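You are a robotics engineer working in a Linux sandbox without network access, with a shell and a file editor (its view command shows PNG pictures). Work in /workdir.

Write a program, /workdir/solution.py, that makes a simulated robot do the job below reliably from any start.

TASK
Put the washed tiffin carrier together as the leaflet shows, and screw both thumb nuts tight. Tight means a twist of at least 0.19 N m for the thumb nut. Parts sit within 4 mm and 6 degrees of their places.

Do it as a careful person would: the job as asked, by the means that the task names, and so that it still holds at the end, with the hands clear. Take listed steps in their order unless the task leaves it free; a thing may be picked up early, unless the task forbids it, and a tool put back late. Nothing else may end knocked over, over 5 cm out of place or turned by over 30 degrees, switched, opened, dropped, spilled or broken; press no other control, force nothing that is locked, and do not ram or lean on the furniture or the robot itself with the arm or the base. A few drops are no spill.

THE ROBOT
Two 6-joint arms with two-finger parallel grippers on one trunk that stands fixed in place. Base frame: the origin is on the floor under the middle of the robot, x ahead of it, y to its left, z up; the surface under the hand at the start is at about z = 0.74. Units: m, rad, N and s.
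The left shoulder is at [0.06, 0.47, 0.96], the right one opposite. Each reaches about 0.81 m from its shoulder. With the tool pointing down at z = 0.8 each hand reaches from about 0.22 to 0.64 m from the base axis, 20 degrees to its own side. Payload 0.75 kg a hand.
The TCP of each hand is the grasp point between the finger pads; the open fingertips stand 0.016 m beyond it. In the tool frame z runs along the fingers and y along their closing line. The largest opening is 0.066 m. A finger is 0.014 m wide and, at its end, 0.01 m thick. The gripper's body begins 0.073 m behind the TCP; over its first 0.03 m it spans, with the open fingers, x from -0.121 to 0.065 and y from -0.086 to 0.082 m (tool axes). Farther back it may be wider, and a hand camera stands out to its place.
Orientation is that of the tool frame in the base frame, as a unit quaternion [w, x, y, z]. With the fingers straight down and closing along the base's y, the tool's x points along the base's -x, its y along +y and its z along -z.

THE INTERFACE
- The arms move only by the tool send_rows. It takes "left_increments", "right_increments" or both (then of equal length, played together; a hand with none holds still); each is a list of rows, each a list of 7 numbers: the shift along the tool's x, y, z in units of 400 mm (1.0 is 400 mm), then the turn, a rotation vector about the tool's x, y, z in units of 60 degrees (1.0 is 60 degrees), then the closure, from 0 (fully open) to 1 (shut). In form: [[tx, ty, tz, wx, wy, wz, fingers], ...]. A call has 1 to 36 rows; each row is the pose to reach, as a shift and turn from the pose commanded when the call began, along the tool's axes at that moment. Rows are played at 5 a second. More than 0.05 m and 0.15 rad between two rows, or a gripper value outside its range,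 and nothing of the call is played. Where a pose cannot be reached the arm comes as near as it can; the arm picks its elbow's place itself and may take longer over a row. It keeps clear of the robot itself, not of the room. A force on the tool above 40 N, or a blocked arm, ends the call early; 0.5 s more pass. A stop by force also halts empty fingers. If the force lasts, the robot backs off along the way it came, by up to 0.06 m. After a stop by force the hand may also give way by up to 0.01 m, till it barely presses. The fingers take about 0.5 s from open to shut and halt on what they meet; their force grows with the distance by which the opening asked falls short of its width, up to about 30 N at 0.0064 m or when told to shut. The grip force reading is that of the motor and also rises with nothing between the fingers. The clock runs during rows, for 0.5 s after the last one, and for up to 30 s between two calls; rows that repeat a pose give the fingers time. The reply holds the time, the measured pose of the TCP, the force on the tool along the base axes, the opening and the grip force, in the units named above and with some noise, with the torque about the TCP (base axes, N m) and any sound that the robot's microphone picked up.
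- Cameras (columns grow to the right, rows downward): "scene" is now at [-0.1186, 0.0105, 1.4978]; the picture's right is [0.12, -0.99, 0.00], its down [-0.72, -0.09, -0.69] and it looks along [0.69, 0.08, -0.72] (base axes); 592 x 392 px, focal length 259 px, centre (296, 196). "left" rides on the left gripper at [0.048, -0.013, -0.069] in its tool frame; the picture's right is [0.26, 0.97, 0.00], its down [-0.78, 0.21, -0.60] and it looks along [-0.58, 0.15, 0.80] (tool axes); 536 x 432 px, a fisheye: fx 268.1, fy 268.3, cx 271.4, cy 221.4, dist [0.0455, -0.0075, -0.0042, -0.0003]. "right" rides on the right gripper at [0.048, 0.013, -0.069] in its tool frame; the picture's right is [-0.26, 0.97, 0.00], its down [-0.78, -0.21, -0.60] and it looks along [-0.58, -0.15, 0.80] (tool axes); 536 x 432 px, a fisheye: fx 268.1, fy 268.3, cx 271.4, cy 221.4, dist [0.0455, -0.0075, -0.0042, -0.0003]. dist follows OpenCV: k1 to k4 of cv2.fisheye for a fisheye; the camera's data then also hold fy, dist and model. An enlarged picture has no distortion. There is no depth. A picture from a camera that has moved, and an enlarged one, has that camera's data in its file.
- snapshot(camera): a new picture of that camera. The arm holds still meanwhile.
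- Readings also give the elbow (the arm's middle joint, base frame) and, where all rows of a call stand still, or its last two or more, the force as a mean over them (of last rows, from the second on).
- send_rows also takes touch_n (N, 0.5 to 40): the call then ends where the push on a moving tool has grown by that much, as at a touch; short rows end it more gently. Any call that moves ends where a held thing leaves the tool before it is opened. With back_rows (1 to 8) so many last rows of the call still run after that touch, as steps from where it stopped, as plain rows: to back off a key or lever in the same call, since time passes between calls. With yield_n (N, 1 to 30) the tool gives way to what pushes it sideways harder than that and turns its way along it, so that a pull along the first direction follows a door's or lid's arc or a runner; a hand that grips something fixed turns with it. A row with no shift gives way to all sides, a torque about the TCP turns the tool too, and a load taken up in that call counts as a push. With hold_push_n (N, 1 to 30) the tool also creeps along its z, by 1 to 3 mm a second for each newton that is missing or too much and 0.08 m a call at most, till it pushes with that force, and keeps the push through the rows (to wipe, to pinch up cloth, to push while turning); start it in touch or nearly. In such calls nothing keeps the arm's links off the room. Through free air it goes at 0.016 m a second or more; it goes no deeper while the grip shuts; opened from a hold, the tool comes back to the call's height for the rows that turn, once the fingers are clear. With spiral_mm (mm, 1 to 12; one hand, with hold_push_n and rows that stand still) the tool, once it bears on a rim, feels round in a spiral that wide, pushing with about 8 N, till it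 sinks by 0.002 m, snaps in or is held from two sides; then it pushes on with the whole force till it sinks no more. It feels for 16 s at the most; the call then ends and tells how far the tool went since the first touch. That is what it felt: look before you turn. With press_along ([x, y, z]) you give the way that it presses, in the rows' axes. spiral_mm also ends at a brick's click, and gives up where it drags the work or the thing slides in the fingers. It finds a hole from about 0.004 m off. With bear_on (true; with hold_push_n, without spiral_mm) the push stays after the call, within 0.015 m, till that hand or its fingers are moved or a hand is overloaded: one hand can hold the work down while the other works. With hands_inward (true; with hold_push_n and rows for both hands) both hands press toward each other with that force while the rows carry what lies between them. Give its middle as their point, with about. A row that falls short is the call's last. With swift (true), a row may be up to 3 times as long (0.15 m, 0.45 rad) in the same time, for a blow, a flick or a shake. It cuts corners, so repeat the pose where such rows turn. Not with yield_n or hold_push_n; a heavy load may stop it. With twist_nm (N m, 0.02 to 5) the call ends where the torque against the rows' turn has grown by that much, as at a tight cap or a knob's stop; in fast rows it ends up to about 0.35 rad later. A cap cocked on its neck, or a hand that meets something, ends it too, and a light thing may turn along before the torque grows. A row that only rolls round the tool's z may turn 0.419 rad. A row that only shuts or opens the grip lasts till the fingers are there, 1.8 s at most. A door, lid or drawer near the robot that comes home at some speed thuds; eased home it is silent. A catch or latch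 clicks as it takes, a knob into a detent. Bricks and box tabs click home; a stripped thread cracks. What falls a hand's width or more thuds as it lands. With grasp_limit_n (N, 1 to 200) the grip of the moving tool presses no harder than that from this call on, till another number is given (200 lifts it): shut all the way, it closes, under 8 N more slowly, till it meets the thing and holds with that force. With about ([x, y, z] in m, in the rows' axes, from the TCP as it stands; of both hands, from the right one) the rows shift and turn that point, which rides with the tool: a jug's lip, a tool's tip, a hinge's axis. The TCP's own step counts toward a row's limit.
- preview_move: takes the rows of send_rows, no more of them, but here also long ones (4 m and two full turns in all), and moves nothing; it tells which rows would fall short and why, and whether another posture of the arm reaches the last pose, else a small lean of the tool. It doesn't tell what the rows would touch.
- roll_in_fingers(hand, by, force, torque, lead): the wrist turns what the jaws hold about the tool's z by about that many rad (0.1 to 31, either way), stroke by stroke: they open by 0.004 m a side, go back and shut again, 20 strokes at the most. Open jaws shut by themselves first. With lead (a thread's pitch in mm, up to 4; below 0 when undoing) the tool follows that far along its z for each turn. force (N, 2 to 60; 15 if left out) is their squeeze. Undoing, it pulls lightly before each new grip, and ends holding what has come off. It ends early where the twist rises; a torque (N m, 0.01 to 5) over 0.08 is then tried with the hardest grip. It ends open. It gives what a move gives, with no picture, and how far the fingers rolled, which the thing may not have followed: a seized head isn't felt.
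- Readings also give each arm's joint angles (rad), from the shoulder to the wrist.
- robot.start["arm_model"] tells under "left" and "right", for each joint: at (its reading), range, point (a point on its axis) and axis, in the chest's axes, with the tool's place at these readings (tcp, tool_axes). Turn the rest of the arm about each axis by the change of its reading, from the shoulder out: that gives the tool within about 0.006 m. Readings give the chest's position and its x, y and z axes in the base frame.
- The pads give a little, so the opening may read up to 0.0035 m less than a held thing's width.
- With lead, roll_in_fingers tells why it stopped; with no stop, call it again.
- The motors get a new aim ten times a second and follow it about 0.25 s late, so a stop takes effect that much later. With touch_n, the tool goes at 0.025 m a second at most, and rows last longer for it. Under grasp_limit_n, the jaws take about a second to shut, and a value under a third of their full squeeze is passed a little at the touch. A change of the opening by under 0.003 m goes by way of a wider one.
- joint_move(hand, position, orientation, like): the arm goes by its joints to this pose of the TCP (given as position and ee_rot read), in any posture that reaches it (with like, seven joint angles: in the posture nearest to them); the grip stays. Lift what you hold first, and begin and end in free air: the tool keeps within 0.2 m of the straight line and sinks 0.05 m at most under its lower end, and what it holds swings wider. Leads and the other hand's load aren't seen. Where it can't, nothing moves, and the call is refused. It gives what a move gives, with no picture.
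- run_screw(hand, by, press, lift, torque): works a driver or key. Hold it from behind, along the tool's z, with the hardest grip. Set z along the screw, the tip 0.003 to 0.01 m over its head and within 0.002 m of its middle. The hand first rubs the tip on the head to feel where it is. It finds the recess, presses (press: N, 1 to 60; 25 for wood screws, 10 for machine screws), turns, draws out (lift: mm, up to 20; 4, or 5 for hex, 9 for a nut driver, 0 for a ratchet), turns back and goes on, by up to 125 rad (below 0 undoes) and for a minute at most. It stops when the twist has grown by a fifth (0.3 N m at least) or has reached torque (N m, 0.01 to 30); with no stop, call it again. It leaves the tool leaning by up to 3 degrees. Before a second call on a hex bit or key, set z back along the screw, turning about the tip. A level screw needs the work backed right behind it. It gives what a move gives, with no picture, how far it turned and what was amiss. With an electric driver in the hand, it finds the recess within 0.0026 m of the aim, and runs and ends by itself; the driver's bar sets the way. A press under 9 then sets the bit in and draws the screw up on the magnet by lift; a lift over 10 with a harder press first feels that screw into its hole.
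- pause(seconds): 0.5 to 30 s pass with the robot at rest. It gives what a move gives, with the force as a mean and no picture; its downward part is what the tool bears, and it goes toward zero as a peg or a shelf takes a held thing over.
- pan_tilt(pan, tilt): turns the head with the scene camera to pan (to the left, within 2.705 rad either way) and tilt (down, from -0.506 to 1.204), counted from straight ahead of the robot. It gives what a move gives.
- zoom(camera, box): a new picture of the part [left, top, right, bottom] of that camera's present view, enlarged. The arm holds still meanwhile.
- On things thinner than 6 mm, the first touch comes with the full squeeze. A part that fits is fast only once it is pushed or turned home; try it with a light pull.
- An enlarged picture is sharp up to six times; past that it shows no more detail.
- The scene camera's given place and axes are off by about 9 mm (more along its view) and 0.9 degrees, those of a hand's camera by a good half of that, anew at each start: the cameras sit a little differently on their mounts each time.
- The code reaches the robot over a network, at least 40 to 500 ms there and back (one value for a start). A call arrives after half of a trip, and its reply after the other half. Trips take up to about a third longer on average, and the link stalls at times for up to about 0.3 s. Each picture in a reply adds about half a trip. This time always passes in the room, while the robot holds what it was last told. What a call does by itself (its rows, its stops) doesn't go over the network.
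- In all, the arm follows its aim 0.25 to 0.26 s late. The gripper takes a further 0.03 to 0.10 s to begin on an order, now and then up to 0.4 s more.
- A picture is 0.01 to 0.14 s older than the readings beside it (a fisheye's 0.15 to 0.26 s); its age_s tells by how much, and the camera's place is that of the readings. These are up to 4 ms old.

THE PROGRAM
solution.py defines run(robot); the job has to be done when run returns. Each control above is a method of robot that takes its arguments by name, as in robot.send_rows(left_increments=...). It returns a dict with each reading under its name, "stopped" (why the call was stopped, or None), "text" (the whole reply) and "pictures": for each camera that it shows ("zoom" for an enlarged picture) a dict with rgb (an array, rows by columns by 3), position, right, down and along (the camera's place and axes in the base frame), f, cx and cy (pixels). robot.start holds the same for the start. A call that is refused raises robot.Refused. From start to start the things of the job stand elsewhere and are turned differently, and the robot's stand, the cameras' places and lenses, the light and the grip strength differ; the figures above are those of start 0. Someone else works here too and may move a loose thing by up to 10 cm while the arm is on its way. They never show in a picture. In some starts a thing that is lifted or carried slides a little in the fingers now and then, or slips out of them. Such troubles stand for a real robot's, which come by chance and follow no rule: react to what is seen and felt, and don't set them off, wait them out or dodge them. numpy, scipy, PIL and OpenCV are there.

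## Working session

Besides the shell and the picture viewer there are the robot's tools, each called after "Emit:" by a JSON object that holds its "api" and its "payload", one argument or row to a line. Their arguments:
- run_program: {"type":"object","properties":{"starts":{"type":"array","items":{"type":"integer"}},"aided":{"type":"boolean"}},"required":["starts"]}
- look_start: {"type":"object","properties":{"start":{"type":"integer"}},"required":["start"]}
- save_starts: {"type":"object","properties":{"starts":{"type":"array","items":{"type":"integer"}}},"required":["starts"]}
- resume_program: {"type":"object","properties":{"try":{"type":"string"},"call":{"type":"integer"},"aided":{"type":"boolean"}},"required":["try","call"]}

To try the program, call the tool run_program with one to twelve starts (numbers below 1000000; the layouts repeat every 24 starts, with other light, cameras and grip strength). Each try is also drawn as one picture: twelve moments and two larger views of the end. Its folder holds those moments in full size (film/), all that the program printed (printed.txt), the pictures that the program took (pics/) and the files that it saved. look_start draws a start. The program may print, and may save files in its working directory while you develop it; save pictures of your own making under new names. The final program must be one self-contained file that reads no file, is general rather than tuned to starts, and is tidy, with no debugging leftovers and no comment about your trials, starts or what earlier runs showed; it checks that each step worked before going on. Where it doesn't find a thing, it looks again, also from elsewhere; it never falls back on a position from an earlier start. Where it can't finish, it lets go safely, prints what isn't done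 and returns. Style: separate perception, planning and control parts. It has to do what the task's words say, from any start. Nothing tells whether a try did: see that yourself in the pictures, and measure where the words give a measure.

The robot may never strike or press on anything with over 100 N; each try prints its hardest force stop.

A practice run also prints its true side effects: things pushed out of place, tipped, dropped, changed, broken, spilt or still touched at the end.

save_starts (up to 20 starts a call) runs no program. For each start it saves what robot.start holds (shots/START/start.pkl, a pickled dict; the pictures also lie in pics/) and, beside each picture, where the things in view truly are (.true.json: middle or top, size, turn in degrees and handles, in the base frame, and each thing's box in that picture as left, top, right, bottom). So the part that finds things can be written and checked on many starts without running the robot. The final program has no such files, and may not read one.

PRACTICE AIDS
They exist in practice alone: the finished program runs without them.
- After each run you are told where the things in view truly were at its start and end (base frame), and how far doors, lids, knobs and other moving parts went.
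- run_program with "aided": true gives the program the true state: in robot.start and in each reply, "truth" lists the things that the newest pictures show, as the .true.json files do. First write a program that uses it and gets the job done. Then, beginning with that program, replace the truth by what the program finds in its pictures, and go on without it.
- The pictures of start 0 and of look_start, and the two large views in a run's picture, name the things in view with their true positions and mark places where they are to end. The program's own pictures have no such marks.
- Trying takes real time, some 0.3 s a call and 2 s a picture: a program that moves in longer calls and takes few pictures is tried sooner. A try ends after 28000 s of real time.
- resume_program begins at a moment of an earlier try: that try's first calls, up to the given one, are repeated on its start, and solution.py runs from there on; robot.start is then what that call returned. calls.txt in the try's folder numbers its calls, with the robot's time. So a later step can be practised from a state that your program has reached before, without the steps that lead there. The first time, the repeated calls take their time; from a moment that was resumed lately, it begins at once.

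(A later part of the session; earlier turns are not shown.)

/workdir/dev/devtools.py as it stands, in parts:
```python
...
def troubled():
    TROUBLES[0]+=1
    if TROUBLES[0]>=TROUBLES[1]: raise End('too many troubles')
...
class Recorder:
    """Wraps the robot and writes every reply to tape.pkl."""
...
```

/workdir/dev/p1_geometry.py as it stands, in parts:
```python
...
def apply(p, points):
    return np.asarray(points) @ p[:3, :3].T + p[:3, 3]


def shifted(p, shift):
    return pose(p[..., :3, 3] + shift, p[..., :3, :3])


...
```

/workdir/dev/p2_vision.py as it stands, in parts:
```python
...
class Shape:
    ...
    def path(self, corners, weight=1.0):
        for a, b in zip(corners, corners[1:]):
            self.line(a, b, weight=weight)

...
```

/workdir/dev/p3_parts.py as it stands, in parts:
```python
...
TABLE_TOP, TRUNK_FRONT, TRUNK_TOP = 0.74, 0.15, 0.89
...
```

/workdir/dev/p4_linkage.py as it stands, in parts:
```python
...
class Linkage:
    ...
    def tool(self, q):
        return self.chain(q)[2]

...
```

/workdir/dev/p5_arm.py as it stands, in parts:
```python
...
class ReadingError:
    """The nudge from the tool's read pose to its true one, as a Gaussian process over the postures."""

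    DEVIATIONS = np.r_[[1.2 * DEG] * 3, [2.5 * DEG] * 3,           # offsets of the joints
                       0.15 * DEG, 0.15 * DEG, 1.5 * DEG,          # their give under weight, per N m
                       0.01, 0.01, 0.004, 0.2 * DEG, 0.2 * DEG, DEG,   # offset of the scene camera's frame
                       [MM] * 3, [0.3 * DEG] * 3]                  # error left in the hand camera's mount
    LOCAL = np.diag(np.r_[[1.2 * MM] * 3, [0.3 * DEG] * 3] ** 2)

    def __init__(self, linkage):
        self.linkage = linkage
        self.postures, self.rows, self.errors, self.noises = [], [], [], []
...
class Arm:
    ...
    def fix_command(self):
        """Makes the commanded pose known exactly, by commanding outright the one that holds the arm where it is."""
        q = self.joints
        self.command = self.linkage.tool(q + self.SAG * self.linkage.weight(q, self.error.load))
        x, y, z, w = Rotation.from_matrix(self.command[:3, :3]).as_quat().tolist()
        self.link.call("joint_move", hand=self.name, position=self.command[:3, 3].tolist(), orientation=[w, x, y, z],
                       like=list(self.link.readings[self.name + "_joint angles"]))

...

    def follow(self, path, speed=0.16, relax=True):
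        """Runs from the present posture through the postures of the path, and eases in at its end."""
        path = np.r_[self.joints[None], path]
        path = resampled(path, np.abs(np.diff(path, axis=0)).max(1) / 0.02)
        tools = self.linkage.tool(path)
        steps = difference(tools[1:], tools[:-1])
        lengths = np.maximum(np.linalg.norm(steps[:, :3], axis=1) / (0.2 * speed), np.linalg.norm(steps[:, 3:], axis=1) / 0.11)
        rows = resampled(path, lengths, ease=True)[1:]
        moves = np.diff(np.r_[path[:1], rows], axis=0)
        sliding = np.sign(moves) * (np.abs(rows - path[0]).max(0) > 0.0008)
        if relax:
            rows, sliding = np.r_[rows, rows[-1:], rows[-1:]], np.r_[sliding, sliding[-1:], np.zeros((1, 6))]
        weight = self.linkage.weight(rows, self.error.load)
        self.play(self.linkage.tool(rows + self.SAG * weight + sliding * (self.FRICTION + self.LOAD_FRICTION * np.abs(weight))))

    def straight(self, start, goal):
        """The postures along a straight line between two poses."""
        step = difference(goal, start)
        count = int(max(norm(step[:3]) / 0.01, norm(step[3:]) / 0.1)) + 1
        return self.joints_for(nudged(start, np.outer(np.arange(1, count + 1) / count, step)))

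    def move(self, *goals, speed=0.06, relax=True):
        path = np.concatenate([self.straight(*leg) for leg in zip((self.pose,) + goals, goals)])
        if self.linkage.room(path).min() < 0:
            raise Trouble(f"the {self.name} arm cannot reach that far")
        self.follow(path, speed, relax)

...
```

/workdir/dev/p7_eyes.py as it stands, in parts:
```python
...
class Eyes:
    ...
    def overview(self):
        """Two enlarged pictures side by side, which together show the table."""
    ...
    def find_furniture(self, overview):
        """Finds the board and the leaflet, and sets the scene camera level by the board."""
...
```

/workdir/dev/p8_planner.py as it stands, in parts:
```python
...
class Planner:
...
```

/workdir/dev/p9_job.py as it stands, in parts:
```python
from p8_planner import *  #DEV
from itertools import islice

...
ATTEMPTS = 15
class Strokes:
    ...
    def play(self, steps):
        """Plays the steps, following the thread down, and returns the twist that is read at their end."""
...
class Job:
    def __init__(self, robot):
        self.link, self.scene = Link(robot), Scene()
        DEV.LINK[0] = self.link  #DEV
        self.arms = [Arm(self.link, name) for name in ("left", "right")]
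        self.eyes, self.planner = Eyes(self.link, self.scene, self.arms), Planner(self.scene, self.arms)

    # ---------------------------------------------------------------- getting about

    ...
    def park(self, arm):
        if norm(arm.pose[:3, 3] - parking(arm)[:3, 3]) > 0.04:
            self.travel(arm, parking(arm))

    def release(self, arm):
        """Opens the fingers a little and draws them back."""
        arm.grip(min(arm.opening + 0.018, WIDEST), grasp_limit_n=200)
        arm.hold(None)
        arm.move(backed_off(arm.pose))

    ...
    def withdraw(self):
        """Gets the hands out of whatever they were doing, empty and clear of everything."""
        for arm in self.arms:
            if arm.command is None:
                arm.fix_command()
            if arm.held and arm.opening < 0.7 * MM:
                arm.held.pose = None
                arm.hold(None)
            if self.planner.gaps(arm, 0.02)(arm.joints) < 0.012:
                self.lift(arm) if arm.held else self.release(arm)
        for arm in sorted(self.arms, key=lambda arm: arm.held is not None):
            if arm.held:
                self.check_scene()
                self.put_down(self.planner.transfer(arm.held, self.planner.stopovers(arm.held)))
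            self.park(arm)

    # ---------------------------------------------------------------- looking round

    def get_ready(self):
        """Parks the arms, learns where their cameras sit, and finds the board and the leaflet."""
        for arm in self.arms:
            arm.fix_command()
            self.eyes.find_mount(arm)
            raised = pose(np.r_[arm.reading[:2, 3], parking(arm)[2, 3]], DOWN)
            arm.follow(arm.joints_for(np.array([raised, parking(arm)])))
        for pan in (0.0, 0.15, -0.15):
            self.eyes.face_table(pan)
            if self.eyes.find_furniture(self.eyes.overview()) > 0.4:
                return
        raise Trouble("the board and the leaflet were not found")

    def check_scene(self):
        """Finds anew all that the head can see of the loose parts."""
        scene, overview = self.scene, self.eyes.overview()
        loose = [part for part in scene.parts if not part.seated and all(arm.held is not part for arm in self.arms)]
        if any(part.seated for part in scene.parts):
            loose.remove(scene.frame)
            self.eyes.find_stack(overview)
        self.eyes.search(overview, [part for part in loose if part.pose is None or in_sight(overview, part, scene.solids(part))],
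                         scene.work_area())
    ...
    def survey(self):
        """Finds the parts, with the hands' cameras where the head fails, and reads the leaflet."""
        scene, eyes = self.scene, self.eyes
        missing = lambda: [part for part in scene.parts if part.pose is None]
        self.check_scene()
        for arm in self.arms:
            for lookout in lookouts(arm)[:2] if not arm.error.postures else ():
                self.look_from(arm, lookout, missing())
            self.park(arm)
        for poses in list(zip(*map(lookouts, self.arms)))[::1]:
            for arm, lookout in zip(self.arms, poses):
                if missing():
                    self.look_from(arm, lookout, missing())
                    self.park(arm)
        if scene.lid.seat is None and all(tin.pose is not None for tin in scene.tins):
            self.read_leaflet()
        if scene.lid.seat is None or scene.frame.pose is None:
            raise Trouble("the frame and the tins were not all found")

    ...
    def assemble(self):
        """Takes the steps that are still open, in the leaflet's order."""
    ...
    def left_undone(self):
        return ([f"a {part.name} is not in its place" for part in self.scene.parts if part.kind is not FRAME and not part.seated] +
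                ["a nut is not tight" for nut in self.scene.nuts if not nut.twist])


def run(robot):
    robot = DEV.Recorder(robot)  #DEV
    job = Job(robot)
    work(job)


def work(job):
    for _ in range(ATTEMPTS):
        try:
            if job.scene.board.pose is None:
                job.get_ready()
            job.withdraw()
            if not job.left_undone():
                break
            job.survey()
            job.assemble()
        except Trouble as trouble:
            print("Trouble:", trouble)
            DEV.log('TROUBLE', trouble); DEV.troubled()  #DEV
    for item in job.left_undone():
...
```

View /workdir/runs/025_start0/film/09_586s.png

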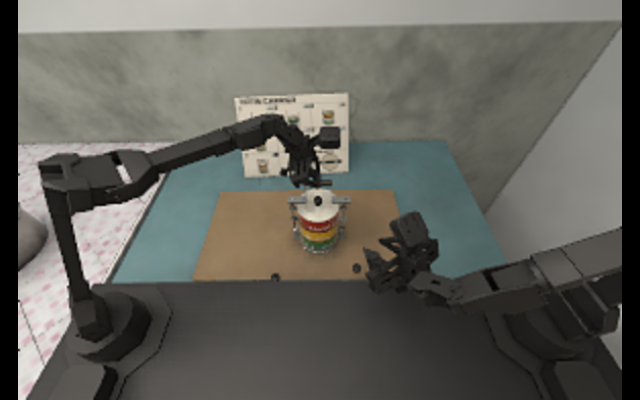

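```bash
cd /workdir; cat dev/p1_geometry.py dev/p4_linkage.py dev/devtools.py dev/sol_dev.py
```

```text
import cv2
import numpy as np
from scipy.linalg import block_diag
from scipy.spatial.transform import Rotation

# ======================================================================================
# Rigid-body helpers. A pose is a 4 x 4 matrix, and most functions take stacks of them.
# Lengths are in m and angles in rad.
# ======================================================================================

MM = 0.001
DEG = np.pi / 180
EX, EY, EZ = np.eye(3)
NEXT, LAST = np.array([(1, 2, 0), (2, 0, 1)])


def cross(a, b):
    """As np.cross, which is slow on small arrays."""
    a, b = np.asarray(a), np.asarray(b)
    return a.take(NEXT, -1) * b.take(LAST, -1) - a.take(LAST, -1) * b.take(NEXT, -1)


def rot(vector):
    vector = np.array(vector, float)
    return Rotation.from_rotvec(vector.reshape(-1, 3)).as_matrix().reshape(vector.shape + (3,))


def rotvec(p):
    return Rotation.from_matrix(p[..., :3, :3].reshape(-1, 3, 3)).as_rotvec().reshape(p.shape[:-2] + (3,))


def pose(position=(0, 0, 0), rotation=np.eye(3)):
    result = np.zeros(np.broadcast_shapes(np.shape(position)[:-1], np.shape(rotation)[:-2]) + (4, 4))
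    result[..., :3, :3], result[..., :3, 3], result[..., 3, 3] = rotation, position, 1
    return result


def upright(x, y, z, yaw=0.0):
    return pose((x, y, z), rot(EZ * yaw))


def about_z(angles):
    return pose(rotation=rot(np.outer(angles, EZ)))


def inverse(p):
    back = np.swapaxes(p[..., :3, :3], -1, -2)
    return pose(-(back @ p[..., :3, 3:])[..., 0], back)


def apply(p, points):
    return np.asarray(points) @ p[:3, :3].T + p[:3, 3]


def shifted(p, shift):
    return pose(p[..., :3, 3] + shift, p[..., :3, :3])


def nudged(p, step):
    """The pose shifted by step[:3] and turned about its own origin by step[3:], in base axes."""
    return pose(p[..., :3, 3] + step[..., :3], rot(step[..., 3:]) @ p[..., :3, :3])


def difference(a, b):
    """The step that nudges pose b into pose a."""
    return np.concatenate([a[..., :3, 3] - b[..., :3, 3], rotvec(a @ inverse(b))], -1)


def blend(a, b, share):
    return nudged(a, share * difference(b, a))


def axes_from(y, z):
    return np.stack([cross(y, z), y, z], -1)


def orthonormal(matrix):
    u, _, vt = np.linalg.svd(matrix)
    return u @ vt


def unit(v):
    return v / (np.linalg.norm(v, axis=-1, keepdims=True) + 1e-12)


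def norm(v):
    return float(np.linalg.norm(v))


def yaw_of(p):
    return float(np.arctan2(p[1, 0], p[0, 0]))


def tilt_of(p):
    return float(np.arccos(np.clip(p[2, 2], -1, 1)))


def wrap(angle, period=2 * np.pi):
    return (angle + period / 2) % period - period / 2


def heading(angle):
    return np.array([np.cos(angle), np.sin(angle), 0.0])


def lever(arm):
    """Turns a nudge about one point into the same motion as a nudge about the point that lies at arm from it."""
    return np.block([[np.eye(3), cross(np.eye(3), arm).T], [np.zeros((3, 3)), np.eye(3)]])
from p1_geometry import *  #DEV

# ======================================================================================
# The arm's kinematics, for any number of postures at once.
# ======================================================================================

JOINTS = [0, 1, 3, 4, 5, 6]       # the readings list one more joint, which is fixed


def turns(axis, angles):
    """Rotations about the x, y or z axis (0, 1 or 2)."""
    result, i, j = np.zeros(np.shape(angles) + (3, 3)), NEXT[axis], LAST[axis]
    result[..., axis, axis] = 1
    result[..., i, i] = result[..., j, j] = np.cos(angles)
    result[..., j, i] = np.sin(angles)
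    result[..., i, j] = -result[..., j, i]
    return result


class Linkage:
    """Waist, shoulder, elbow and a spherical wrist. Angles about upright axes count counter-clockwise."""

    def __init__(self, model, chest):
        points, at = np.array(model["point"])[JOINTS], np.array(model["at"])[JOINTS]
        self.sense = np.ones(6)
        self.sense[[0, 3, 5]] = np.sign(model["axis"][0][2])
        self.range = np.sort(np.array(model["range"])[JOINTS] * self.sense[:, None], 1)
        self.shoulder = points[1] + chest
        upper = points[2] - points[1]
        self.upper, self.fore, self.hand = norm(upper), norm(points[4] - points[2]), norm(model["tcp"] - points[4])
        self.crook = np.arctan2(upper @ heading(at[0] * self.sense[0]), upper[2]) - at[1]

    def chain(self, q):
        """Elbow, wrist, tool pose and the six joint axes."""
        q = np.asarray(q, float)
        waist = turns(2, q[..., 0])
        fore = waist @ turns(1, q[..., 1] + q[..., 2])
        rolled = fore @ turns(2, q[..., 3])
        hand = rolled @ turns(1, q[..., 4]) @ turns(2, q[..., 5])
        elbow = self.shoulder + self.upper * (waist @ turns(1, q[..., 1] + self.crook))[..., 2]
        wrist = elbow + self.fore * fore[..., 2]
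        axes = np.stack([waist[..., 2], waist[..., 1], waist[..., 1], fore[..., 2], rolled[..., 1], hand[..., 2]], -2)
        return elbow, wrist, pose(wrist + self.hand * hand[..., 2], hand), axes

    def tool(self, q):
        return self.chain(q)[2]

    def _motions(self, q, points):
        """How each of the points moves per radian of each joint: [..., point, joint, axis]."""
        elbow, wrist, _, axes = self.chain(q)
        shoulder = np.broadcast_to(self.shoulder, elbow.shape)
        pivots = np.stack([shoulder, shoulder, elbow, wrist, wrist, wrist], -2)
        return cross(axes[..., None, :, :], points[..., None, :] - pivots[..., None, :, :]), axes

    def jacobian(self, q):
        """The nudge of the tool per radian of each joint, one column a joint."""
        motions, axes = self._motions(q, self.tool(q)[..., None, :3, 3])
        return np.swapaxes(np.concatenate([motions[..., 0, :, :], axes], -1), -1, -2)

    def weight(self, q, load=0.0):
        """The torque in each joint that holds up the arm and a load (kg) at the tool."""
        elbow, wrist, tool, _ = self.chain(q)
        centres = np.stack([0.3 * self.shoulder + 0.7 * elbow, 0.45 * elbow + 0.55 * wrist,
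                            tool[..., :3, :] @ (-0.02, 0, -0.115, 1), tool[..., :3, 3]], -2)
        masses = np.array([0.8, 0.75, 0.7, load])[:, None] * (np.arange(6) < np.array([2, 3, 6, 6])[:, None])
        return 9.81 * (self._motions(q, centres)[0][..., 2] * masses).sum(-2)

    def joints(self, tool):
        """The elbow-up posture that reaches the pose, or comes nearest to it."""
        wrist = tool[..., :3, 3] - self.hand * tool[..., :3, 2] - self.shoulder
        distance = np.linalg.norm(wrist, axis=-1)
        bend = np.arccos(((distance ** 2 - self.upper ** 2 - self.fore ** 2) / (2 * self.upper * self.fore)).clip(-1, 1))
        lean = np.arccos(wrist[..., 2] / distance) - np.arctan2(self.fore * np.sin(bend), self.upper + self.fore * np.cos(bend))
        waist = np.arctan2(wrist[..., 1], wrist[..., 0])
        rest = np.swapaxes(turns(2, waist) @ turns(1, lean + bend), -1, -2) @ tool[..., :3, :3]
        return np.stack([waist, lean - self.crook, bend + self.crook, np.arctan2(rest[..., 1, 2], rest[..., 0, 2]),
                         np.arccos(rest[..., 2, 2].clip(-1, 1)), np.arctan2(rest[..., 2, 1], -rest[..., 2, 0])], -1)

    def room(self, q):
        """How far a posture is from the joints' limits, the stretched elbow and the straight wrist, in rad."""
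        low, high = self.range.T.copy()
        low[[2, 3, 4]], high[3] = (self.crook + 0.25, -1.9, 0.1), 1.9
        return np.minimum(q - low, high - q).min(-1)
import os,cv2,numpy as np,time,pickle
from dbg import overlay,fmt
N=[0]; LINK=[None]; SHOW=[True]
def log(*a):
    L=LINK[0]; t=L.readings.get('time_s',0) if L else 0
    with open('log.txt','a') as f: print('%6.1f #%d'%(t,getattr(L,'calls',0)),*a,file=f)
def show(view,things,screens,tag):
    if not SHOW[0]: return
    N[0]+=1; os.makedirs('ov',exist_ok=True)
    cv2.imwrite(f'ov/{N[0]:03d}_{tag}.jpg',overlay(view,things,screens,s=2 if view.size[0]<700 else 1),[1,88]); log('   picture',N[0])
def truth(name,zmin=0,near=None):
    L=LINK[0]
    for t in L.readings.get('truth',[]) or []:
        if name in t['name'] and t['centre'][2]>zmin and (near is None or np.linalg.norm(near[:3,3]-t['centre'])<(0.12 if name=='frame' else 0.055)): log('   truth',t['name'],t['centre'],t.get('yaw'),t.get('tilt'),t.get('foot_top_z'))
TROUBLES=[0,4]
def troubled():
    TROUBLES[0]+=1
    if TROUBLES[0]>=TROUBLES[1]: raise End('too many troubles')
def state(job):
    S=job.scene
    return dict(parts=[{k:v for k,v in vars(p).items() if k not in('kind','shape')} for p in S.parts],order=[S.parts.index(t) for t in S.tins],board=S.board.pose,leaflet=S.leaflet.pose,whole=job.eyes.whole,nuts=[S.parts.index(t) for t in S.nuts],
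        arms=[{k:(S.parts.index(v) if k=='held' and v else v) for k,v in vars(a).items() if k!='link'} for a in job.arms],calls=job.link.calls,readings={k:v for k,v in job.link.readings.items() if k in('arm_model','chest position','pictures')})
def checkpoint(job):
    job.eyes.whole._maps={}
    pickle.dump(state(job),open(f'state{job.link.calls}.pkl','wb')); log('checkpoint',job.link.calls)
def restore(job,st):
    S=job.scene; S.board.pose=st['board']; S.leaflet.pose=st['leaflet']; job.eyes.whole=st['whole']; job.eyes.whole.name='scene'; job.link.calls=st['calls']
    for p,d in zip(S.parts,st['parts']): vars(p).update(d)
    S.tins=[S.parts[i] for i in st['order']]; S.nuts=[S.parts[i] for i in st['nuts']]
    for a,d in zip(job.arms,st['arms']):
        vars(a).update(d)
        if d['held'] is not None: a.held=S.parts[d['held']]
class Recorder:
    """Wraps the robot and writes every reply to tape.pkl."""
    def __init__(s,robot):
        s.robot=robot; s.Refused=robot.Refused; s.start=robot.start; s.f=open('tape.pkl','wb'); s.put('start',{},robot.start)
    def put(s,name,args,r):
        r=dict(r); r['pictures']={k:dict(p,rgb=cv2.imencode('.png',np.asarray(p['rgb']))[1]) for k,p in (r.get('pictures') or {}).items()}
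        pickle.dump((name,args,r),s.f); s.f.flush()
    def __getattr__(s,name):
        def call(**a):
            r=getattr(s.robot,name)(**a); s.put(name,a,r); return r
        return call
def tape(folder):
    out=[]
    with open(folder+'/tape.pkl','rb') as f:
        while True:
            try: out.append(pickle.load(f))
            except EOFError: return out
def unpack(r): return dict(r,pictures={k:dict(p,rgb=cv2.imdecode(p['rgb'],1)) for k,p in r['pictures'].items()})
class End(BaseException): pass
class Replay:
    class Refused(Exception): pass
    def __init__(s,folder,first=0,last=10**9):
        s.T=tape(folder); s.start=dict(unpack(s.T[0][2])); s.i=first; s.last=min(last,len(s.T)-1)
        for n,a,r in s.T[1:first+1]: s.start.update({k:v for k,v in r.items() if k!='pictures'})
    def __getattr__(s,name):
        def call(**a):
            s.i+=1
            if s.i>s.last: raise End('end of tape')
            n,_,r=s.T[s.i]
            if n!=name: raise End(f'tape has {n} at {s.i}, asked {name}')
            return unpack(r)
        return call
def resume(Job,robot,folder,call,first=None):
    st=pickle.load(open(f'/workdir/runs/{folder}/state{call}.pkl','rb')); R=Recorder(robot)
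    now=dict(robot.start); R.start=dict(now,**{k:v for k,v in Replay('/workdir/runs/'+(first or folder)).start.items()})
    job=Job(R); job.link.readings.update(now); restore(job,st); return job
import sys,os; os.environ['OMP_NUM_THREADS']=os.environ['OPENBLAS_NUM_THREADS']='1'; sys.path.insert(0,'/workdir/dev')
from p9_job import *
```

```bash
cd /workdir; cat dev/p2_vision.py
```

```text
from p1_geometry import *  #DEV
from functools import cached_property, lru_cache
from scipy.spatial import ConvexHull

# ======================================================================================
# Perception 1: edge models of rigid things, fitted to any number of pictures at once.
# ======================================================================================

CONTOUR = 2


class Shape:
    """The edges that a thing shows and the solids with which it hides things, in its own frame.

    An edge sample has a point, a tangent, a direction to one of its sides, a weight, and a
    shade: +1 if the picture gets brighter toward that side, -1 if darker, 0 if either may be,
    and CONTOUR for a dark thing's edge that shows only where the background lies on that side.
    """

    def __init__(self, spacing=1.0 * MM, mesh=7 * MM):
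        self.spacing, self.mesh = spacing, mesh
        self.samples = np.zeros((0, 11))
        self.limbs, self.walls, self.discs, self.hulls = [], [], [], []
        self.facets = np.zeros((0, 3, 3))

    @staticmethod
    def _rows(points, tangents, sides, shade, weight):
        n = len(points)
        return np.c_[points, np.broadcast_to(tangents, (n, 3)), np.broadcast_to(sides, (n, 3)),
                     np.full(n, shade), np.full(n, weight)]

    def _line(self, a, b, side, shade, weight):
        a, b = np.asarray(a, float), np.asarray(b, float)
        n = max(2, int(norm(b - a) / self.spacing))
        return self._rows(a + np.outer((np.arange(n) + 0.5) / n, b - a), unit(b - a), side, shade, weight)

    def line(self, a, b, side=EZ, shade=0, weight=1.0):
        self.samples = np.r_[self.samples, self._line(a, b, side, shade, weight)]

    def path(self, corners, weight=1.0):
        for a, b in zip(corners, corners[1:]):
            self.line(a, b, weight=weight)

    def circle(self, centre, radius, shade=0, weight=1.0, arc=(0, 2 * np.pi), side=None):
        n = max(16, int(radius * (arc[1] - arc[0]) / self.spacing))
        angle = arc[0] + (np.arange(n) + 0.5) / n * (arc[1] - arc[0])
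        out = np.c_[np.cos(angle), np.sin(angle), np.zeros(n)]
        rows = self._rows(centre + radius * out, cross(EZ, out), out if side is None else side, shade, weight)
        self.samples = np.r_[self.samples, rows]

    def limb(self, a, b, radius, shade=0, weight=1.0):
        """The two outlines of a round bar, which depend on where it is seen from."""
        self.limbs.append((np.asarray(a, float), np.asarray(b, float), radius, shade, weight))

    def cylinder(self, centre, radius, low, high, lid=True):
        self.walls.append((np.asarray(centre, float), radius, low, high))
        self.discs += [(np.asarray(centre, float), radius, z) for z in ((low, high) if lid else (low,))]

    def hull(self, corners):
        hull = ConvexHull(corners)
        self.hulls.append(np.unique(hull.equations.round(7), axis=0))
        self.facets = np.r_[self.facets, hull.points[hull.simplices]]

    def box(self, low, high):
        self.hull([(x, y, z) for x in (low[0], high[0]) for y in (low[1], high[1]) for z in (low[2], high[2])])

    @cached_property
    def skin(self):
        """Points spread over the surfaces of the solids."""
        points = []
        for facet in self.facets:
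            n = int(np.ptp(facet, axis=0).max() / self.mesh) + 1
            u, v = np.mgrid[:n + 1, :n + 1].reshape(2, -1)
            points.append((np.c_[u, v, n - u - v][u + v <= n] / n) @ facet)
        steps = lambda low, high: np.linspace(low, high, int((high - low) / self.mesh) + 2)
        rings = [(centre, radius, z) for centre, radius, low, high in self.walls for z in steps(low, high)]
        rings += [(centre, r, z) for centre, radius, z in self.discs for r in steps(0, radius)[::2]]
        for centre, radius, z in rings:
            angle = np.linspace(0, 2 * np.pi, int(2 * np.pi * radius / self.mesh) + 4)
            points.append(np.c_[centre + radius * np.c_[np.cos(angle), np.sin(angle)], np.full(len(angle), z)])
        points = np.concatenate(points)
        return points[np.unique(np.round(points / (0.6 * self.mesh)), axis=0, return_index=True)[1]]

    @cached_property
    def corners(self):
        return np.unique(self.facets.reshape(-1, 3), axis=0)

    @cached_property
    def radius(self):
        return float(np.linalg.norm(self.skin, axis=1).max())

    def distance(self, points):
        """How far the nearest of the points stays outside the solids; never more than the true distance."""
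        gaps = [(points @ planes[:, :3].T + planes[:, 3]).max(1) for planes in self.hulls]
        gaps += [np.maximum(np.linalg.norm(points[:, :2] - centre, axis=1) - radius,
                            np.maximum(low - points[:, 2], points[:, 2] - high))
                 for centre, radius, low, high in self.walls]
        return float(np.min(gaps, initial=np.inf))

    def edges(self, eye):
        rows = [self.samples]
        for a, b, radius, shade, weight in self.limbs:
            axis = unit(b - a)
            toward = eye - a - axis * ((eye - a) @ axis)
            sine = min(radius / norm(toward), 0.99)
            for sign in (1, -1):
                out = unit(toward) * sine + sign * cross(axis, unit(toward)) * np.sqrt(1 - sine ** 2)
                rows.append(self._line(a + radius * out, b + radius * out, out, shade, weight))
        return np.concatenate(rows)

    def hides(self, eye, points):
        """Which of the points lie behind a solid as seen from the eye."""
        ray = points - eye
        end = 1 - 0.8 * MM / np.linalg.norm(ray, axis=1)
        hidden = np.zeros(len(points), bool)
        with np.errstate(divide="ignore", invalid="ignore"):
            for centre, radius, low, high in self.walls:
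                start = eye[:2] - centre
                a, b = (ray[:, :2] ** 2).sum(1), ray[:, :2] @ start
                root = np.sqrt(b * b - a * (start @ start - radius ** 2))
                for t in ((-b - root) / a, (-b + root) / a):
                    z = eye[2] + t * ray[:, 2]
                    hidden |= (t > 0) & (t < end) & (z > low) & (z < high)
            for centre, radius, z in self.discs:
                t = (z - eye[2]) / ray[:, 2]
                spot = eye[:2] - centre + t[:, None] * ray[:, :2]
                hidden |= (t > 0) & (t < end) & ((spot ** 2).sum(1) < radius ** 2)
            for planes in self.hulls:
                slope = ray @ planes[:, :3].T
                t = -(planes[:, :3] @ eye + planes[:, 3]) / slope
                enter = np.where(slope < 0, t, 0).max(1).clip(0)
                leave = np.where(slope >= 0, t, 1).min(1)
                hidden |= enter < np.minimum(leave, end)
        return hidden


class Node:
    """Something with a pose to be estimated: a camera, or a thing with a shape."""

    def __init__(self, place, shape=None):
        self.pose, self.shape = place, shape


class Rider:
    """A shape that moves with a node."""

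    def __init__(self, carrier, offset, shape):
        self.carrier, self.offset, self.shape = carrier, offset, shape

    @property
    def pose(self):
        return self.carrier.pose @ self.offset


def hidden_by(screens, eye, points):
    """Which of the points lie behind any of the screens as seen from the eye."""
    hidden = np.zeros(len(points), bool)
    for screen in screens if len(points) else ():
        back = inverse(screen.pose)
        hidden |= screen.shape.hides(apply(back, eye), apply(back, points))
    return hidden


class View:
    """One picture with its lens, and the node that stands for its camera. A whole picture bears its camera's name."""

    def __init__(self, picture, camera=None, name=None):
        self.rgb, self.name = np.asarray(picture["rgb"]), name
        self.given = pose(picture["position"], orthonormal(np.c_[picture["right"], picture["down"], picture["along"]]))
        self.camera = camera or Node(self.given)
        self.focal = np.array([picture["f"], picture.get("fy", picture["f"])])
        self.centre = np.array([picture["cx"], picture["cy"]]) - 0.5
        self.fisheye = np.asarray(picture["dist"], float) if picture.get("model") == "fisheye" else None
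        self.size = np.array(self.rgb.shape[1::-1])
        self.image = cv2.GaussianBlur(self.rgb.astype(np.float32), (0, 0), 0.7)
        self.screens = []       # what hides things in this picture alone
        self._maps = {}

    @property
    def eye(self):
        return self.camera.pose[:3, 3]

    def pixels(self, local):
        """Picture places of points that are given in the camera's frame."""
        if self.fisheye is None:
            return self.centre + self.focal * local[..., :2] / np.maximum(local[..., 2:], 1e-4)
        radius = np.linalg.norm(local[..., :2], axis=-1, keepdims=True) + 1e-9
        angle = np.minimum(np.arctan2(radius, local[..., 2:]), 1.4)
        bent = angle * np.polyval(np.r_[self.fisheye[::-1], 1], angle ** 2)
        return self.centre + self.focal * local[..., :2] * bent / radius

    def project(self, points):
        return self.pixels(apply(inverse(self.camera.pose), points))

    def rays(self, pixels):
        flat = (np.asarray(pixels, float) - self.centre) / self.focal
        if self.fisheye is not None:
            bent = np.linalg.norm(flat, axis=-1, keepdims=True) + 1e-9
            angle = bent
            for _ in range(6):
                angle = bent / np.polyval(np.r_[self.fisheye[::-1], 1], angle ** 2)
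            flat = flat / bent * np.tan(np.minimum(angle, 1.5))
        return unit(np.concatenate([flat, np.ones(flat.shape[:-1] + (1,))], -1)) @ self.camera.pose[:3, :3].T

    def on_level(self, pixels, height):
        rays = self.rays(pixels)
        return self.eye + rays * ((height - self.eye[2]) / np.minimum(rays[..., 2:], -1e-3))

    def contains(self, pixels, margin=3):
        inside = ((pixels > margin) & (pixels < self.size - 1 - margin)).all(-1)
        if self.fisheye is not None:
            inside &= np.linalg.norm((pixels - self.centre) / self.focal, axis=-1) < 1.08
        return inside

    def scale(self, point):
        """Pixels per metre at that point."""
        return self.focal[0] / norm(point - self.eye)

    def colours(self, pixels):
        grid = np.asarray(pixels, np.float32)
        flat = grid.reshape(-1, grid.shape[-2], 2)
        found = cv2.remap(self.image, flat, None, cv2.INTER_LINEAR, borderMode=cv2.BORDER_REPLICATE)
        return found.reshape(grid.shape[:-1] + (3,))

    def edge_maps(self, slack):
        """How well each pixel bears out an edge within slack pixels: [shade known, direction, row, column]."""
        slack = int(round(slack))
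        if slack not in self._maps:
            smooth = cv2.GaussianBlur(self.image, (0, 0), 0.7)
            gx, gy = (cv2.Sobel(smooth, cv2.CV_32F, *order) / 8 for order in ((1, 0), (0, 1)))
            xx, xy, yy = (gx * gx).sum(2), (gx * gy).sum(2), (gy * gy).sum(2)
            gx, gy, total = gx.sum(2), gy.sum(2), xx + yy + 1e-3
            strength = 255 * total / (total + EDGE_FLOOR ** 2)
            disc = cv2.getStructuringElement(cv2.MORPH_ELLIPSE, (2 * slack + 1,) * 2)
            widened = lambda m: cv2.GaussianBlur(cv2.dilate(m, disc), (0, 0), 0.5 + 0.5 * slack)
            maps = np.zeros((2, DIRECTIONS) + total.shape, np.uint8)
            for k in range(DIRECTIONS // 2):
                c, s = (np.float32(v) for v in heading(2 * np.pi * k / DIRECTIONS)[:2])
                along = (strength * ((c * c * xx + 2 * c * s * xy + s * s * yy) / total) ** 8).astype(np.uint8)
                rising = c * gx + s * gy > 0
                maps[0, k] = maps[0, k + DIRECTIONS // 2] = widened(along)
                maps[1, k], maps[1, k + DIRECTIONS // 2] = widened(along * rising), widened(along * ~rising)
            maps[:, :, [0, -1]] = maps[:, :, :, [0, -1]] = UNSEEN
            self._maps = {slack: maps}
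        return self._maps[slack]

    def window(self, pixels, margin):
        """The corners of the part of the picture that holds the pixels."""
        return np.clip([pixels.min(0) - margin, pixels.max(0) + margin], 0, self.size).astype(int)

    def busy(self, point, radius, slack):
        """Whether edges that run crosswise to each other show near the point."""
        (left, top), (right, bottom) = self.window(self.project(point[None]), radius * self.scale(point))
        strongest = self.edge_maps(slack)[0, :, top:bottom, left:right].max((1, 2), initial=0)
        return np.minimum(strongest, np.roll(strongest, DIRECTIONS // 4)).max() > 2 * UNSEEN

    def blank(self, thing, slack):
        """Takes what the thing covers out of the edge maps."""
        (left, top), (right, bottom) = self.window(self.project(apply(thing.pose, thing.shape.skin)), 12)
        if right - left < 2 or bottom - top < 2:
            return
        probes = np.mgrid[top:bottom:2, left:right:2][::-1].transpose(1, 2, 0)
        far = self.eye + 3 * self.rays(probes).reshape(-1, 3)
        covered = hidden_by([thing], self.eye, far).reshape(probes.shape[:2]).astype(np.uint8)
        covered = cv2.dilate(cv2.resize(covered, (right - left, bottom - top)), np.ones((2 * slack + 5,) * 2))
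        self.edge_maps(slack)[:, :, top:bottom, left:right][:, :, covered > 0] = UNSEEN


EDGE_FLOOR = 5.0        # colour change per pixel at which an edge counts by half
DIRECTIONS = 24
INDEPENDENT = 60        # samples of one outline beyond this many tell little that is new
UNSEEN = 50             # what a place counts in the edge maps, out of 255, where it cannot be seen


class Outline:
    """The edge samples of one thing that one view should show, and the picture's edges near them."""

    def __init__(self, view, thing, screens, gap=3.0, margin=3):
        self.view, self.thing = view, thing
        rows = thing.shape.edges(apply(inverse(thing.pose), view.eye))
        pixels = view.project(apply(thing.pose, rows[:, :3]))
        travelled = np.cumsum(np.r_[0, np.linalg.norm(np.diff(pixels, axis=0), axis=1).clip(0, gap)])
        rows = rows[view.contains(pixels, margin) & (np.diff(np.floor(travelled / gap + 1e-6), prepend=-1) > 0)]
        world = apply(thing.pose, rows[:, :3])
        hidden = hidden_by({thing, *screens, *(view.screens if margin > 0 else ())}, view.eye, world)
        contour = rows[:, 9] == CONTOUR
        if contour.any():
            eye = apply(inverse(thing.pose), view.eye)
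            hidden[contour] |= thing.shape.hides(eye, 2 * (rows[contour, :3] + 0.5 * MM * rows[contour, 6:9]) - eye)
        self.rows = rows[~hidden]
        self.weight = self.rows[:, 10]
        self.pixels, self.normals, self.shade = self.seen_at(inverse(view.camera.pose) @ thing.pose)

    def __len__(self):
        return len(self.rows)

    def seen_at(self, relative):
        """Pixels, edge normals and expected shading for one or many poses of the thing in the camera's frame."""
        turn = np.swapaxes(relative[..., :3, :3], -1, -2)
        points = self.rows[:, :3] @ turn + relative[..., None, :3, 3]
        pixels = self.view.pixels(points)
        along, aside = (self.view.pixels(points + 1e-4 * self.rows[:, k:k + 3] @ turn) - pixels for k in (3, 6))
        normals = unit(along[..., ::-1] * [1, -1])
        return pixels, normals, self.rows[:, 9] * np.sign((aside * normals).sum(-1))

    def _cells(self, pixels, normals, shade):
        """Where the samples are to be looked up in the flattened edge maps."""
        angle = np.arctan2(normals[..., 1], normals[..., 0]) + np.pi * (shade < 0)
        layer = np.round(angle / (2 * np.pi) * DIRECTIONS).astype(int) % DIRECTIONS + DIRECTIONS * (shade != 0)
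        u, v = np.moveaxis(np.round(pixels).astype(int), -1, 0)
        return (layer * self.view.size[1] + v) * self.view.size[0] + u

    def _agreement(self, cells, slack):
        share = self.weight / (255 * self.weight.sum() + 1e-9)
        return self.view.edge_maps(slack).take(cells, mode="clip") @ share.astype(np.float32)

    def scores(self, relatives, slack):
        """The share of the outline that the picture bears out, for each of the poses."""
        scores = []
        for chunk in np.array_split(relatives, 1 + len(relatives) * len(self) // 100000):
            pixels, normals, shade = self.seen_at(chunk)
            scores.append(self._agreement(self._cells(pixels.clip(0, self.view.size - 1), normals, shade), slack))
        return np.concatenate(scores)

    def slid(self, shifts, slack):
        """The same for shifts of the whole outline across the picture."""
        shifts = np.round(shifts).astype(int) @ (1, self.view.size[0])
        return self._agreement(self._cells(self.pixels, self.normals, self.shade) + shifts[:, None], slack)

    def search(self, reach):
        """Notes the edges that cross each sample's normal within reach pixels."""
        steps = np.arange(-np.ceil(reach) - 2, np.ceil(reach) + 2.1, 0.5)
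        across = self.pixels[:, None] + steps[:, None] * self.normals[:, None]
        aside = self.normals[:, None, ::-1] * [1, -1]
        profile = sum(self.view.colours(across + k * aside) for k in (-1.2, 0, 1.2)) / 3
        change = profile[:, 2:] - profile[:, :-2]
        slope = np.linalg.norm(change, axis=2)
        left, middle, right = slope[:, :-2], slope[:, 1:-1], slope[:, 2:]
        peak = (middle >= left) & (middle > right) & (change[:, 1:-1].sum(2) * self.shade[:, None] >= 0)
        self.offsets = steps[2:-2] + 0.25 * (left - right) / np.minimum(left - 2 * middle + right, -1e-6) * peak
        best = (middle * peak).max(1, keepdims=True)
        self.strength = peak * middle ** 2 / (middle ** 2 + EDGE_FLOOR ** 2 + 0.1 * best ** 2)

    def pulls(self, blur):
        """Per sample: the way to the likeliest edge in pixels, the belief in it, and its change with the point."""
        back = inverse(self.view.camera.pose)
        world = apply(self.thing.pose, self.rows[:, :3])
        local = apply(back, world)
        pixels = self.view.pixels(local)
        gap = self.offsets - ((pixels - self.pixels) * self.normals).sum(1)[:, None]
        likely = self.strength * np.exp(-0.5 * (gap / blur) ** 2)
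        total = likely.sum(1)
        gradient = np.stack([((self.view.pixels(local + 1e-5 * axis) - pixels) * self.normals).sum(1) / 1e-5
                             for axis in back[:3, :3].T], 1)
        return (likely * gap).sum(1) / (total + 1e-9), total / (total + 0.15), gradient, world

    def support(self, blur=1.2):
        """The share of the outline that has an edge of the picture right on it."""
        if not len(self):
            return 0.0
        self.search(3 * blur)
        return float(self.pulls(blur)[1] @ self.weight / self.weight.sum())


def spread(shift, turn):
    """The stiffness of a belief that a pose is right within these deviations (per axis or for all)."""
    return np.diag(1 / np.r_[np.broadcast_to(shift, 3), np.broadcast_to(turn, 3)] ** 2)


def adjust(views, things, beliefs, screens=(), reaches=(8, 4, 2), before=None):
    """Moves the nodes in beliefs, {node: stiffness}, till the things' edges lie on those of the pictures.

    The beliefs are about the present poses, or about those given in before, where a Rider ties
    a node to another one. Returns each node's covariance.
    """
    slots = {node: slice(6 * i, 6 * i + 6) for i, node in enumerate(beliefs)}
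    before = {node: (before or {}).get(node, node.pose) for node in beliefs}
    for reach in reaches:
        outlines = [Outline(view, thing, [*things, *screens]) for view in views for thing in things
                    if thing in slots or view.camera in slots]
        outlines = [outline for outline in outlines if len(outline)]
        for outline in outlines:
            outline.search(reach * 1.5)
        for blur in np.maximum(reach * np.array([0.6, 0.5, 0.4, 0.33, 0.33]), 0.8):
            normal, pull = np.zeros((6 * len(slots),) * 2), np.zeros(6 * len(slots))
            for node, slot in slots.items():
                expected, rows = before[node], np.eye(len(pull))[slot]
                if isinstance(expected, Rider):
                    rows[:, slots[expected.carrier]] = -lever(node.pose[:3, 3] - expected.carrier.pose[:3, 3])
                    expected = expected.pose
                normal += rows.T @ beliefs[node] @ rows
                pull += rows.T @ beliefs[node] @ difference(expected, node.pose)
            for outline in outlines:
                gap, belief, gradient, world = outline.pulls(blur)
                jacobian = np.zeros((len(gap), len(pull)))
                for node, sign in ((outline.thing, 1), (outline.view.camera, -1)):
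                    if node in slots:
                        jacobian[:, slots[node]] = sign * np.c_[gradient, cross(world - node.pose[:3, 3], gradient)]
                noise = blur ** 2 + (0.4 * MM) ** 2 * (gradient ** 2).sum(1)
                weight = outline.weight * belief
                weighted = jacobian.T * (weight / noise / (1 + weight.sum() / INDEPENDENT))
                normal += weighted @ jacobian
                pull += weighted @ gap
            step = np.linalg.solve(normal, pull)
            for node, slot in slots.items():
                node.pose = nudged(node.pose, step[slot])
    covariance = np.linalg.inv(normal)
    return {node: covariance[slot, slot] for node, slot in slots.items()}


def grid(*axes):
    """All steps that combine the given values along the six axes of a nudge."""
    return np.stack(np.meshgrid(*[np.atleast_1d(a).astype(float) for a in axes], indexing="ij"), -1).reshape(-1, 6)


def span(half, step):
    return np.arange(-int(half / step), int(half / step) + 1) * step


def best_step(views, things, node, steps, slack, screens=(), penalty=0.0):
    """Moves the node, a thing or a camera, by the step that fits the pictures best; returns that score."""
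    places = nudged(node.pose, steps)
    total, weight = np.zeros(len(steps)), 1e-9
    for view in views:
        for thing in things:
            outline = Outline(view, thing, [*things, *screens], gap=max(6.0, 2.5 * slack))
            if len(outline):
                relative = (inverse(view.camera.pose) @ places if thing is node else inverse(places) @ thing.pose)
                total += outline.scores(relative, slack) * outline.weight.sum()
                weight += outline.weight.sum()
    best = np.argmax(total / weight - penalty)
    node.pose = places[best]
    return float(total[best] / weight)


def likeliest_step(views, things, node, covariance, screens=()):
    """Moves the node to the best of many poses drawn from its belief, first coarsely and then finely."""
    start, root = node.pose, np.linalg.cholesky(covariance)
    draws = np.r_[np.zeros((1, 6)), np.random.default_rng(0).normal(size=(1200, 6))] @ root.T
    for width, slack in ((1.4, 6), (0.4, 3)):
        off = np.linalg.solve(root, (difference(node.pose, start) + width * draws).T)
        best_step(views, things, node, width * draws, slack, screens, penalty=0.002 * (off ** 2).sum(0))
```

```bash
cd /workdir/runs; for d in 008_start* 012_start* 024_start0 025_start0; do echo $d $(find $d -type f -printf '%TT\n' | sort | sed -n '1p;2p;$p' | cut -c1-8); done; nproc; free -m; cat 024_start0/calls.txt | awk '{print $2}' | sort | uniq -c | sort -rn | head; head -5 024_start0/calls.txt
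```

```text
008_start0 00:00:00 00:00:00 08:00:06
008_start19 00:00:00 00:00:00 07:59:55
008_start22 00:00:00 00:00:00 07:59:55
008_start3 00:00:00 00:00:00 08:00:01
012_start0 00:00:00 00:00:00 08:33:52
012_start1 00:00:00 00:00:00 08:33:55
012_start10 00:00:00 00:00:00 08:33:37
012_start11 00:00:00 00:00:00 08:33:21
012_start2 00:00:00 00:00:00 08:33:37
012_start3 00:00:00 00:00:00 08:33:49
012_start4 00:00:00 00:00:00 08:33:19
012_start5 00:00:00 00:00:00 08:33:18
012_start6 00:00:00 00:00:00 08:33:48
012_start7 00:00:00 00:00:00 08:33:37
012_start8 00:00:00 00:00:00 08:33:34
012_start9 00:00:00 00:00:00 08:33:17
024_start0 00:00:00 00:00:00 12:27:39
025_start0 00:00:00 00:00:00 12:52:26
2
               total        used        free      shared  buff/cache   available
Mem:            3987         321        3706          13         166        3665
Swap:              0           0           0
      1 995.9
      1 995.5
      1 993.3
      1 993.1
      1 990.1
      1 99.1
      1 984.6
      1 984.2
      1 982.0
      1 981.8
1 1.0 s joint_move
2 1.2 s snapshot
3 6.6 s send_rows
4 7.6 s joint_move
5 7.8 s snapshot
```

```bash
cd /workdir; python - <<'E'
import re
p='dev/p9_job.py'; s=open(p).read()
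s=s.replace("for poses in list(zip(*map(lookouts, self.arms)))[::1]:","for poses in zip(*map(lookouts, self.arms)):")
old=s[s.index("def run(robot):"):]
new='''def run(robot):
    robot = DEV.Recorder(robot)  #DEV
    work(Job(robot))


def work(job):
    """Looks, does what is still to do and looks again, till all is done or the attempts are used up."""
    for _ in range(ATTEMPTS):
        try:
            job.withdraw() if job.ready else job.get_ready()
            job.survey()
            if not job.left_undone():
                return
            job.assemble()
        except Trouble as trouble:
            print("Trouble:", trouble)
            DEV.log('TROUBLE', trouble); DEV.troubled()  #DEV
    job.give_up()
'''
s=s.replace(old,new)
s=s.replace('''        self.eyes, self.planner = Eyes(self.link, self.scene, self.arms), Planner(self.scene, self.arms)
''','''        self.eyes, self.planner = Eyes(self.link, self.scene, self.arms), Planner(self.scene, self.arms)
        self.ready = False
''')
s=s.replace('''            if self.eyes.find_furniture(self.eyes.overview()) > 0.4:
                return
''','''            self.ready = self.eyes.find_furniture(self.eyes.overview()) > 0.4
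            if self.ready:
                return
''')
s=s.replace('''            self.park(arm)

    # ---------------------------------------------------------------- looking round
''','''            self.park(arm)

    def lower(self, arm):
        """Sets down what the hand holds right where it is, by feel."""
        arm.fix_command()
        drop = apply(arm.held.pose, arm.held.shape.skin)[:, 2].min() - TABLE_TOP
        with suppress(Trouble):
            arm.follow(arm.straight(arm.pose, shifted(arm.pose, -EZ * drop)), touch_n=6)
        arm.fix_command()
        self.release(arm)

    def give_up(self):
        """Lets go safely, and tells what is not done."""
        for arm in self.arms:
            with suppress(Trouble):
                if arm.held:
                    self.lower(arm)
        with suppress(Trouble):
            if self.ready:
                self.withdraw()
        for item in self.left_undone():
            print("Not done:", item)

    # ---------------------------------------------------------------- looking round
''')
s=s.replace("from itertools import islice","from contextlib import suppress\nfrom itertools import islice")
open(p,'w').write(s)
p='dev/p5_arm.py'; s=open(p).read()
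s=s.replace("def follow(self, path, speed=0.16, relax=True):","def follow(self, path, speed=0.16, **options):")
s=s.replace('''        if relax:
            rows, sliding = np.r_[rows, rows[-1:], rows[-1:]], np.r_[sliding, sliding[-1:], np.zeros((1, 6))]
''','''        rows, sliding = np.r_[rows, rows[-1:], rows[-1:]], np.r_[sliding, sliding[-1:], np.zeros((1, 6))]
''')
s=s.replace('''        self.play(self.linkage.tool(rows + self.SAG * weight + sliding * (self.FRICTION + self.LOAD_FRICTION * np.abs(weight))))
''','''        leads = self.SAG * weight + sliding * (self.FRICTION + self.LOAD_FRICTION * np.abs(weight))
        self.play(self.linkage.tool(rows + leads), **options)
''')
s=s.replace("def move(self, *goals, speed=0.06, relax=True):","def move(self, *goals, speed=0.06):").replace("self.follow(path, speed, relax)","self.follow(path, speed)")
open(p,'w').write(s)
E
grep -n relax dev/*.py
cat > dev/build.py <<'E'
"""Joins dev/p1..p9 into one tidy file."""
import glob,re,sys,ast
imports=[]; body=[]
for f in sorted(glob.glob('/workdir/dev/p[1-9]_*.py')):
    L=[l.rstrip() for l in open(f) if '#DEV' not in l]
    imports+=[l for l in L if re.match(r'(import|from) ',l)]
    body.append('\n'.join(l for l in L if not re.match(r'(import|from) ',l)).strip())
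froms={}; plain=set()
for l in imports:
    m=re.match(r'from (\S+) import (.*)',l)
    if m: froms.setdefault(m[1],set()).update(x.strip() for x in m[2].split(','))
    else: plain.add(l)
line=lambda k:f"from {k} import {', '.join(sorted(froms[k]))}"
head=[line(k) for k in sorted(froms) if not k.startswith('scipy')]+['']+sorted(plain)+[line(k) for k in sorted(froms) if k.startswith('scipy')]
text=open('/workdir/dev/header.txt').read()+'\n'.join(head)+'\n\n'+'\n\n\n'.join(body)+'\n'
text=re.sub(r'\n{4,}','\n\n\n',text)
ast.parse(text); assert 'DEV' not in text.replace('DEVIATIONS','')
out=sys.argv[1] if len(sys.argv)>1 else '/workdir/solution.py'
open(out,'w').write(text); print(out,len(text.splitlines()),'lines, longest',max(map(len,text.splitlines())))
E
cat > dev/header.txt <<'E'
"""Puts a tiffin carrier together as its leaflet shows, and screws both thumb nuts tight.

Perception fits edge models of the parts to the pictures of all three cameras. Planning picks
the grasps, the frame's place and the arms' ways. Control moves the soft arms, corrects them by
sight, checks each step, and takes the job up again from a new look when a step has failed.
"""

E
python dev/build.py tmp/built.py && python -c "import sys; sys.path.insert(0,'tmp'); import built" && cat dev/tp.sh dev/t_plan.py
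```

```text
tmp/built.py 2256 lines, longest 138
#!/bin/bash
# tp.sh layouts... : runs t_plan on two cores
export OMP_NUM_THREADS=1 OPENBLAS_NUM_THREADS=1; cd /workdir/dev
printf '%s\n' "$@" | xargs -P 2 -I{} sh -c 'timeout 400 python3 t_plan.py {} 2>&1 | tail -8'
import sys,time,io,contextlib; from fake import *; from p9_job import *; from dbg import *
NAMES={'carrier frame':FRAME,'food tin':TIN,'tin lid':LID,'carrying handle':HANDLE,'thumb nut':NUT}
def truth_scene(s,S):
    R=Fake(s)
    T=list(R.D['truth']); T+=[t for t in R.truth if all(norm(np.subtract(t['centre'],u['centre']))>0.01 for u in T)]
    for t in T:
        c=np.array(t['centre'],float); yaw=t.get('yaw',0)*DEG
        if 'board' in t['name']: S.board.pose=upright(c[0],c[1],0.75,wrap(yaw,np.pi/2))
        if 'leaflet' in t['name']: S.leaflet.pose=upright(c[0],c[1],0.74,wrap(yaw,np.pi/2))
        k=NAMES.get(t['name'])
        if k is None: continue
        p=[p for p in S.parts if p.kind is k and p.pose is None][0]; Rm=rot(EZ*yaw)
        if t['tilt']>5: Rm=rot(EY*np.pi/2)@rot(EZ*np.pi/2) if k is HANDLE else rot(-EY*t['tilt']*DEG)@rot(-EZ*np.pi/2)
        p.pose=pose(c-Rm[:,2]*t['size'][2]/2,Rm)
    if S.leaflet.pose is None: S.leaflet.pose=upright(0.78,S.board.pose[1,3],0.74)
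    S.set_order(S.tins)
class Kin(Fake):
    def __init__(s,n): super().__init__(n); s.job=None; s.rows=0
    def joint_move(s,**k): return {'stopped':None}
def play(self,commands,closures=None,**o):
    L=self.link; L.robot.rows+=len(commands); c=commands[-1]; q=self.linkage.joints(c); t=self.linkage.tool(q-self.SAG*self.linkage.weight(q,self.error.load))
    assert self.linkage.room(self.linkage.joints(commands)).min()>-0.05,'out of range'
    x,y,z,w=Rotation.from_matrix(t[:3,:3]).as_quat(); L.readings[self.name+'_position']=t[:3,3]; L.readings[self.name+'_ee_rot']=[w,x,y,z]; self.command=c
    if closures is not None: self.closure=closures[-1]
    w=(1-self.closure)*WIDEST; L.readings[self.name+'_gripper_width']=w if w>0.001 else W[0]
    L.readings[self.name+'_wrist_torque']=[0,0,0.5*(w<0.001)]
    if self.held: self.held.pose=self.pose@self.in_hand
W=[0.005]
Arm.play=play; Eyes.observe=lambda s,arms,focus=(),head=False:[1.0]*len(focus); DEV.checkpoint=lambda j:0; DEV.log=lambda *a:0
def examine(s,arm,part):
    W[0]={NUT:0.0245,LID:0.0225,HANDLE:0.01}.get(part.kind,0.005); return True
Eyes.examine=examine
def see(s,arms,nut): s.scene.follow_frame()
Job.see_stack=see
_take=Job.take
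def take(s,part,plan):
    t=_take(s,part,plan); TAKES.append('%s%s:%.1f'%(part.name[0].upper() if not t.seats else part.name[0],t.arm.name[0],t.cost)); return t
Job.take=take; TAKES=[]
if __name__=='__main__':
  for s in map(int,sys.argv[1:]):
    R=Kin(s); job=Job(R); S=job.scene; truth_scene(s,S); t=time.time()
    for a in job.arms: a.fix_command(); a.follow(a.joints_for(parking(a)[None]))
    buf=io.StringIO(); res='ok'
    with contextlib.redirect_stdout(buf):
        try: job.assemble(); job.withdraw()
        except Trouble as e: res='FAIL %s (%d undone)'%(e,len(job.left_undone()))
    out=buf.getvalue(); open(f'/workdir/tmp/plan{s}.txt','w').write(out); import re
    P=[(l.split()[1][0],len(re.findall(r'\(\d, ',l)),max(map(float,re.findall(r'float64\(([\d.]+)',l)))) for l in out.split('\n') if l.startswith('   take')]
    print(s,res,'%ds rows %d'%(time.time()-t,R.rows),S.frame.pose[:2,3].round(2),round(wrap(yaw_of(S.frame.pose)-np.pi/2,np.pi)/DEG),' '.join(TAKES),flush=True); TAKES.clear()
```

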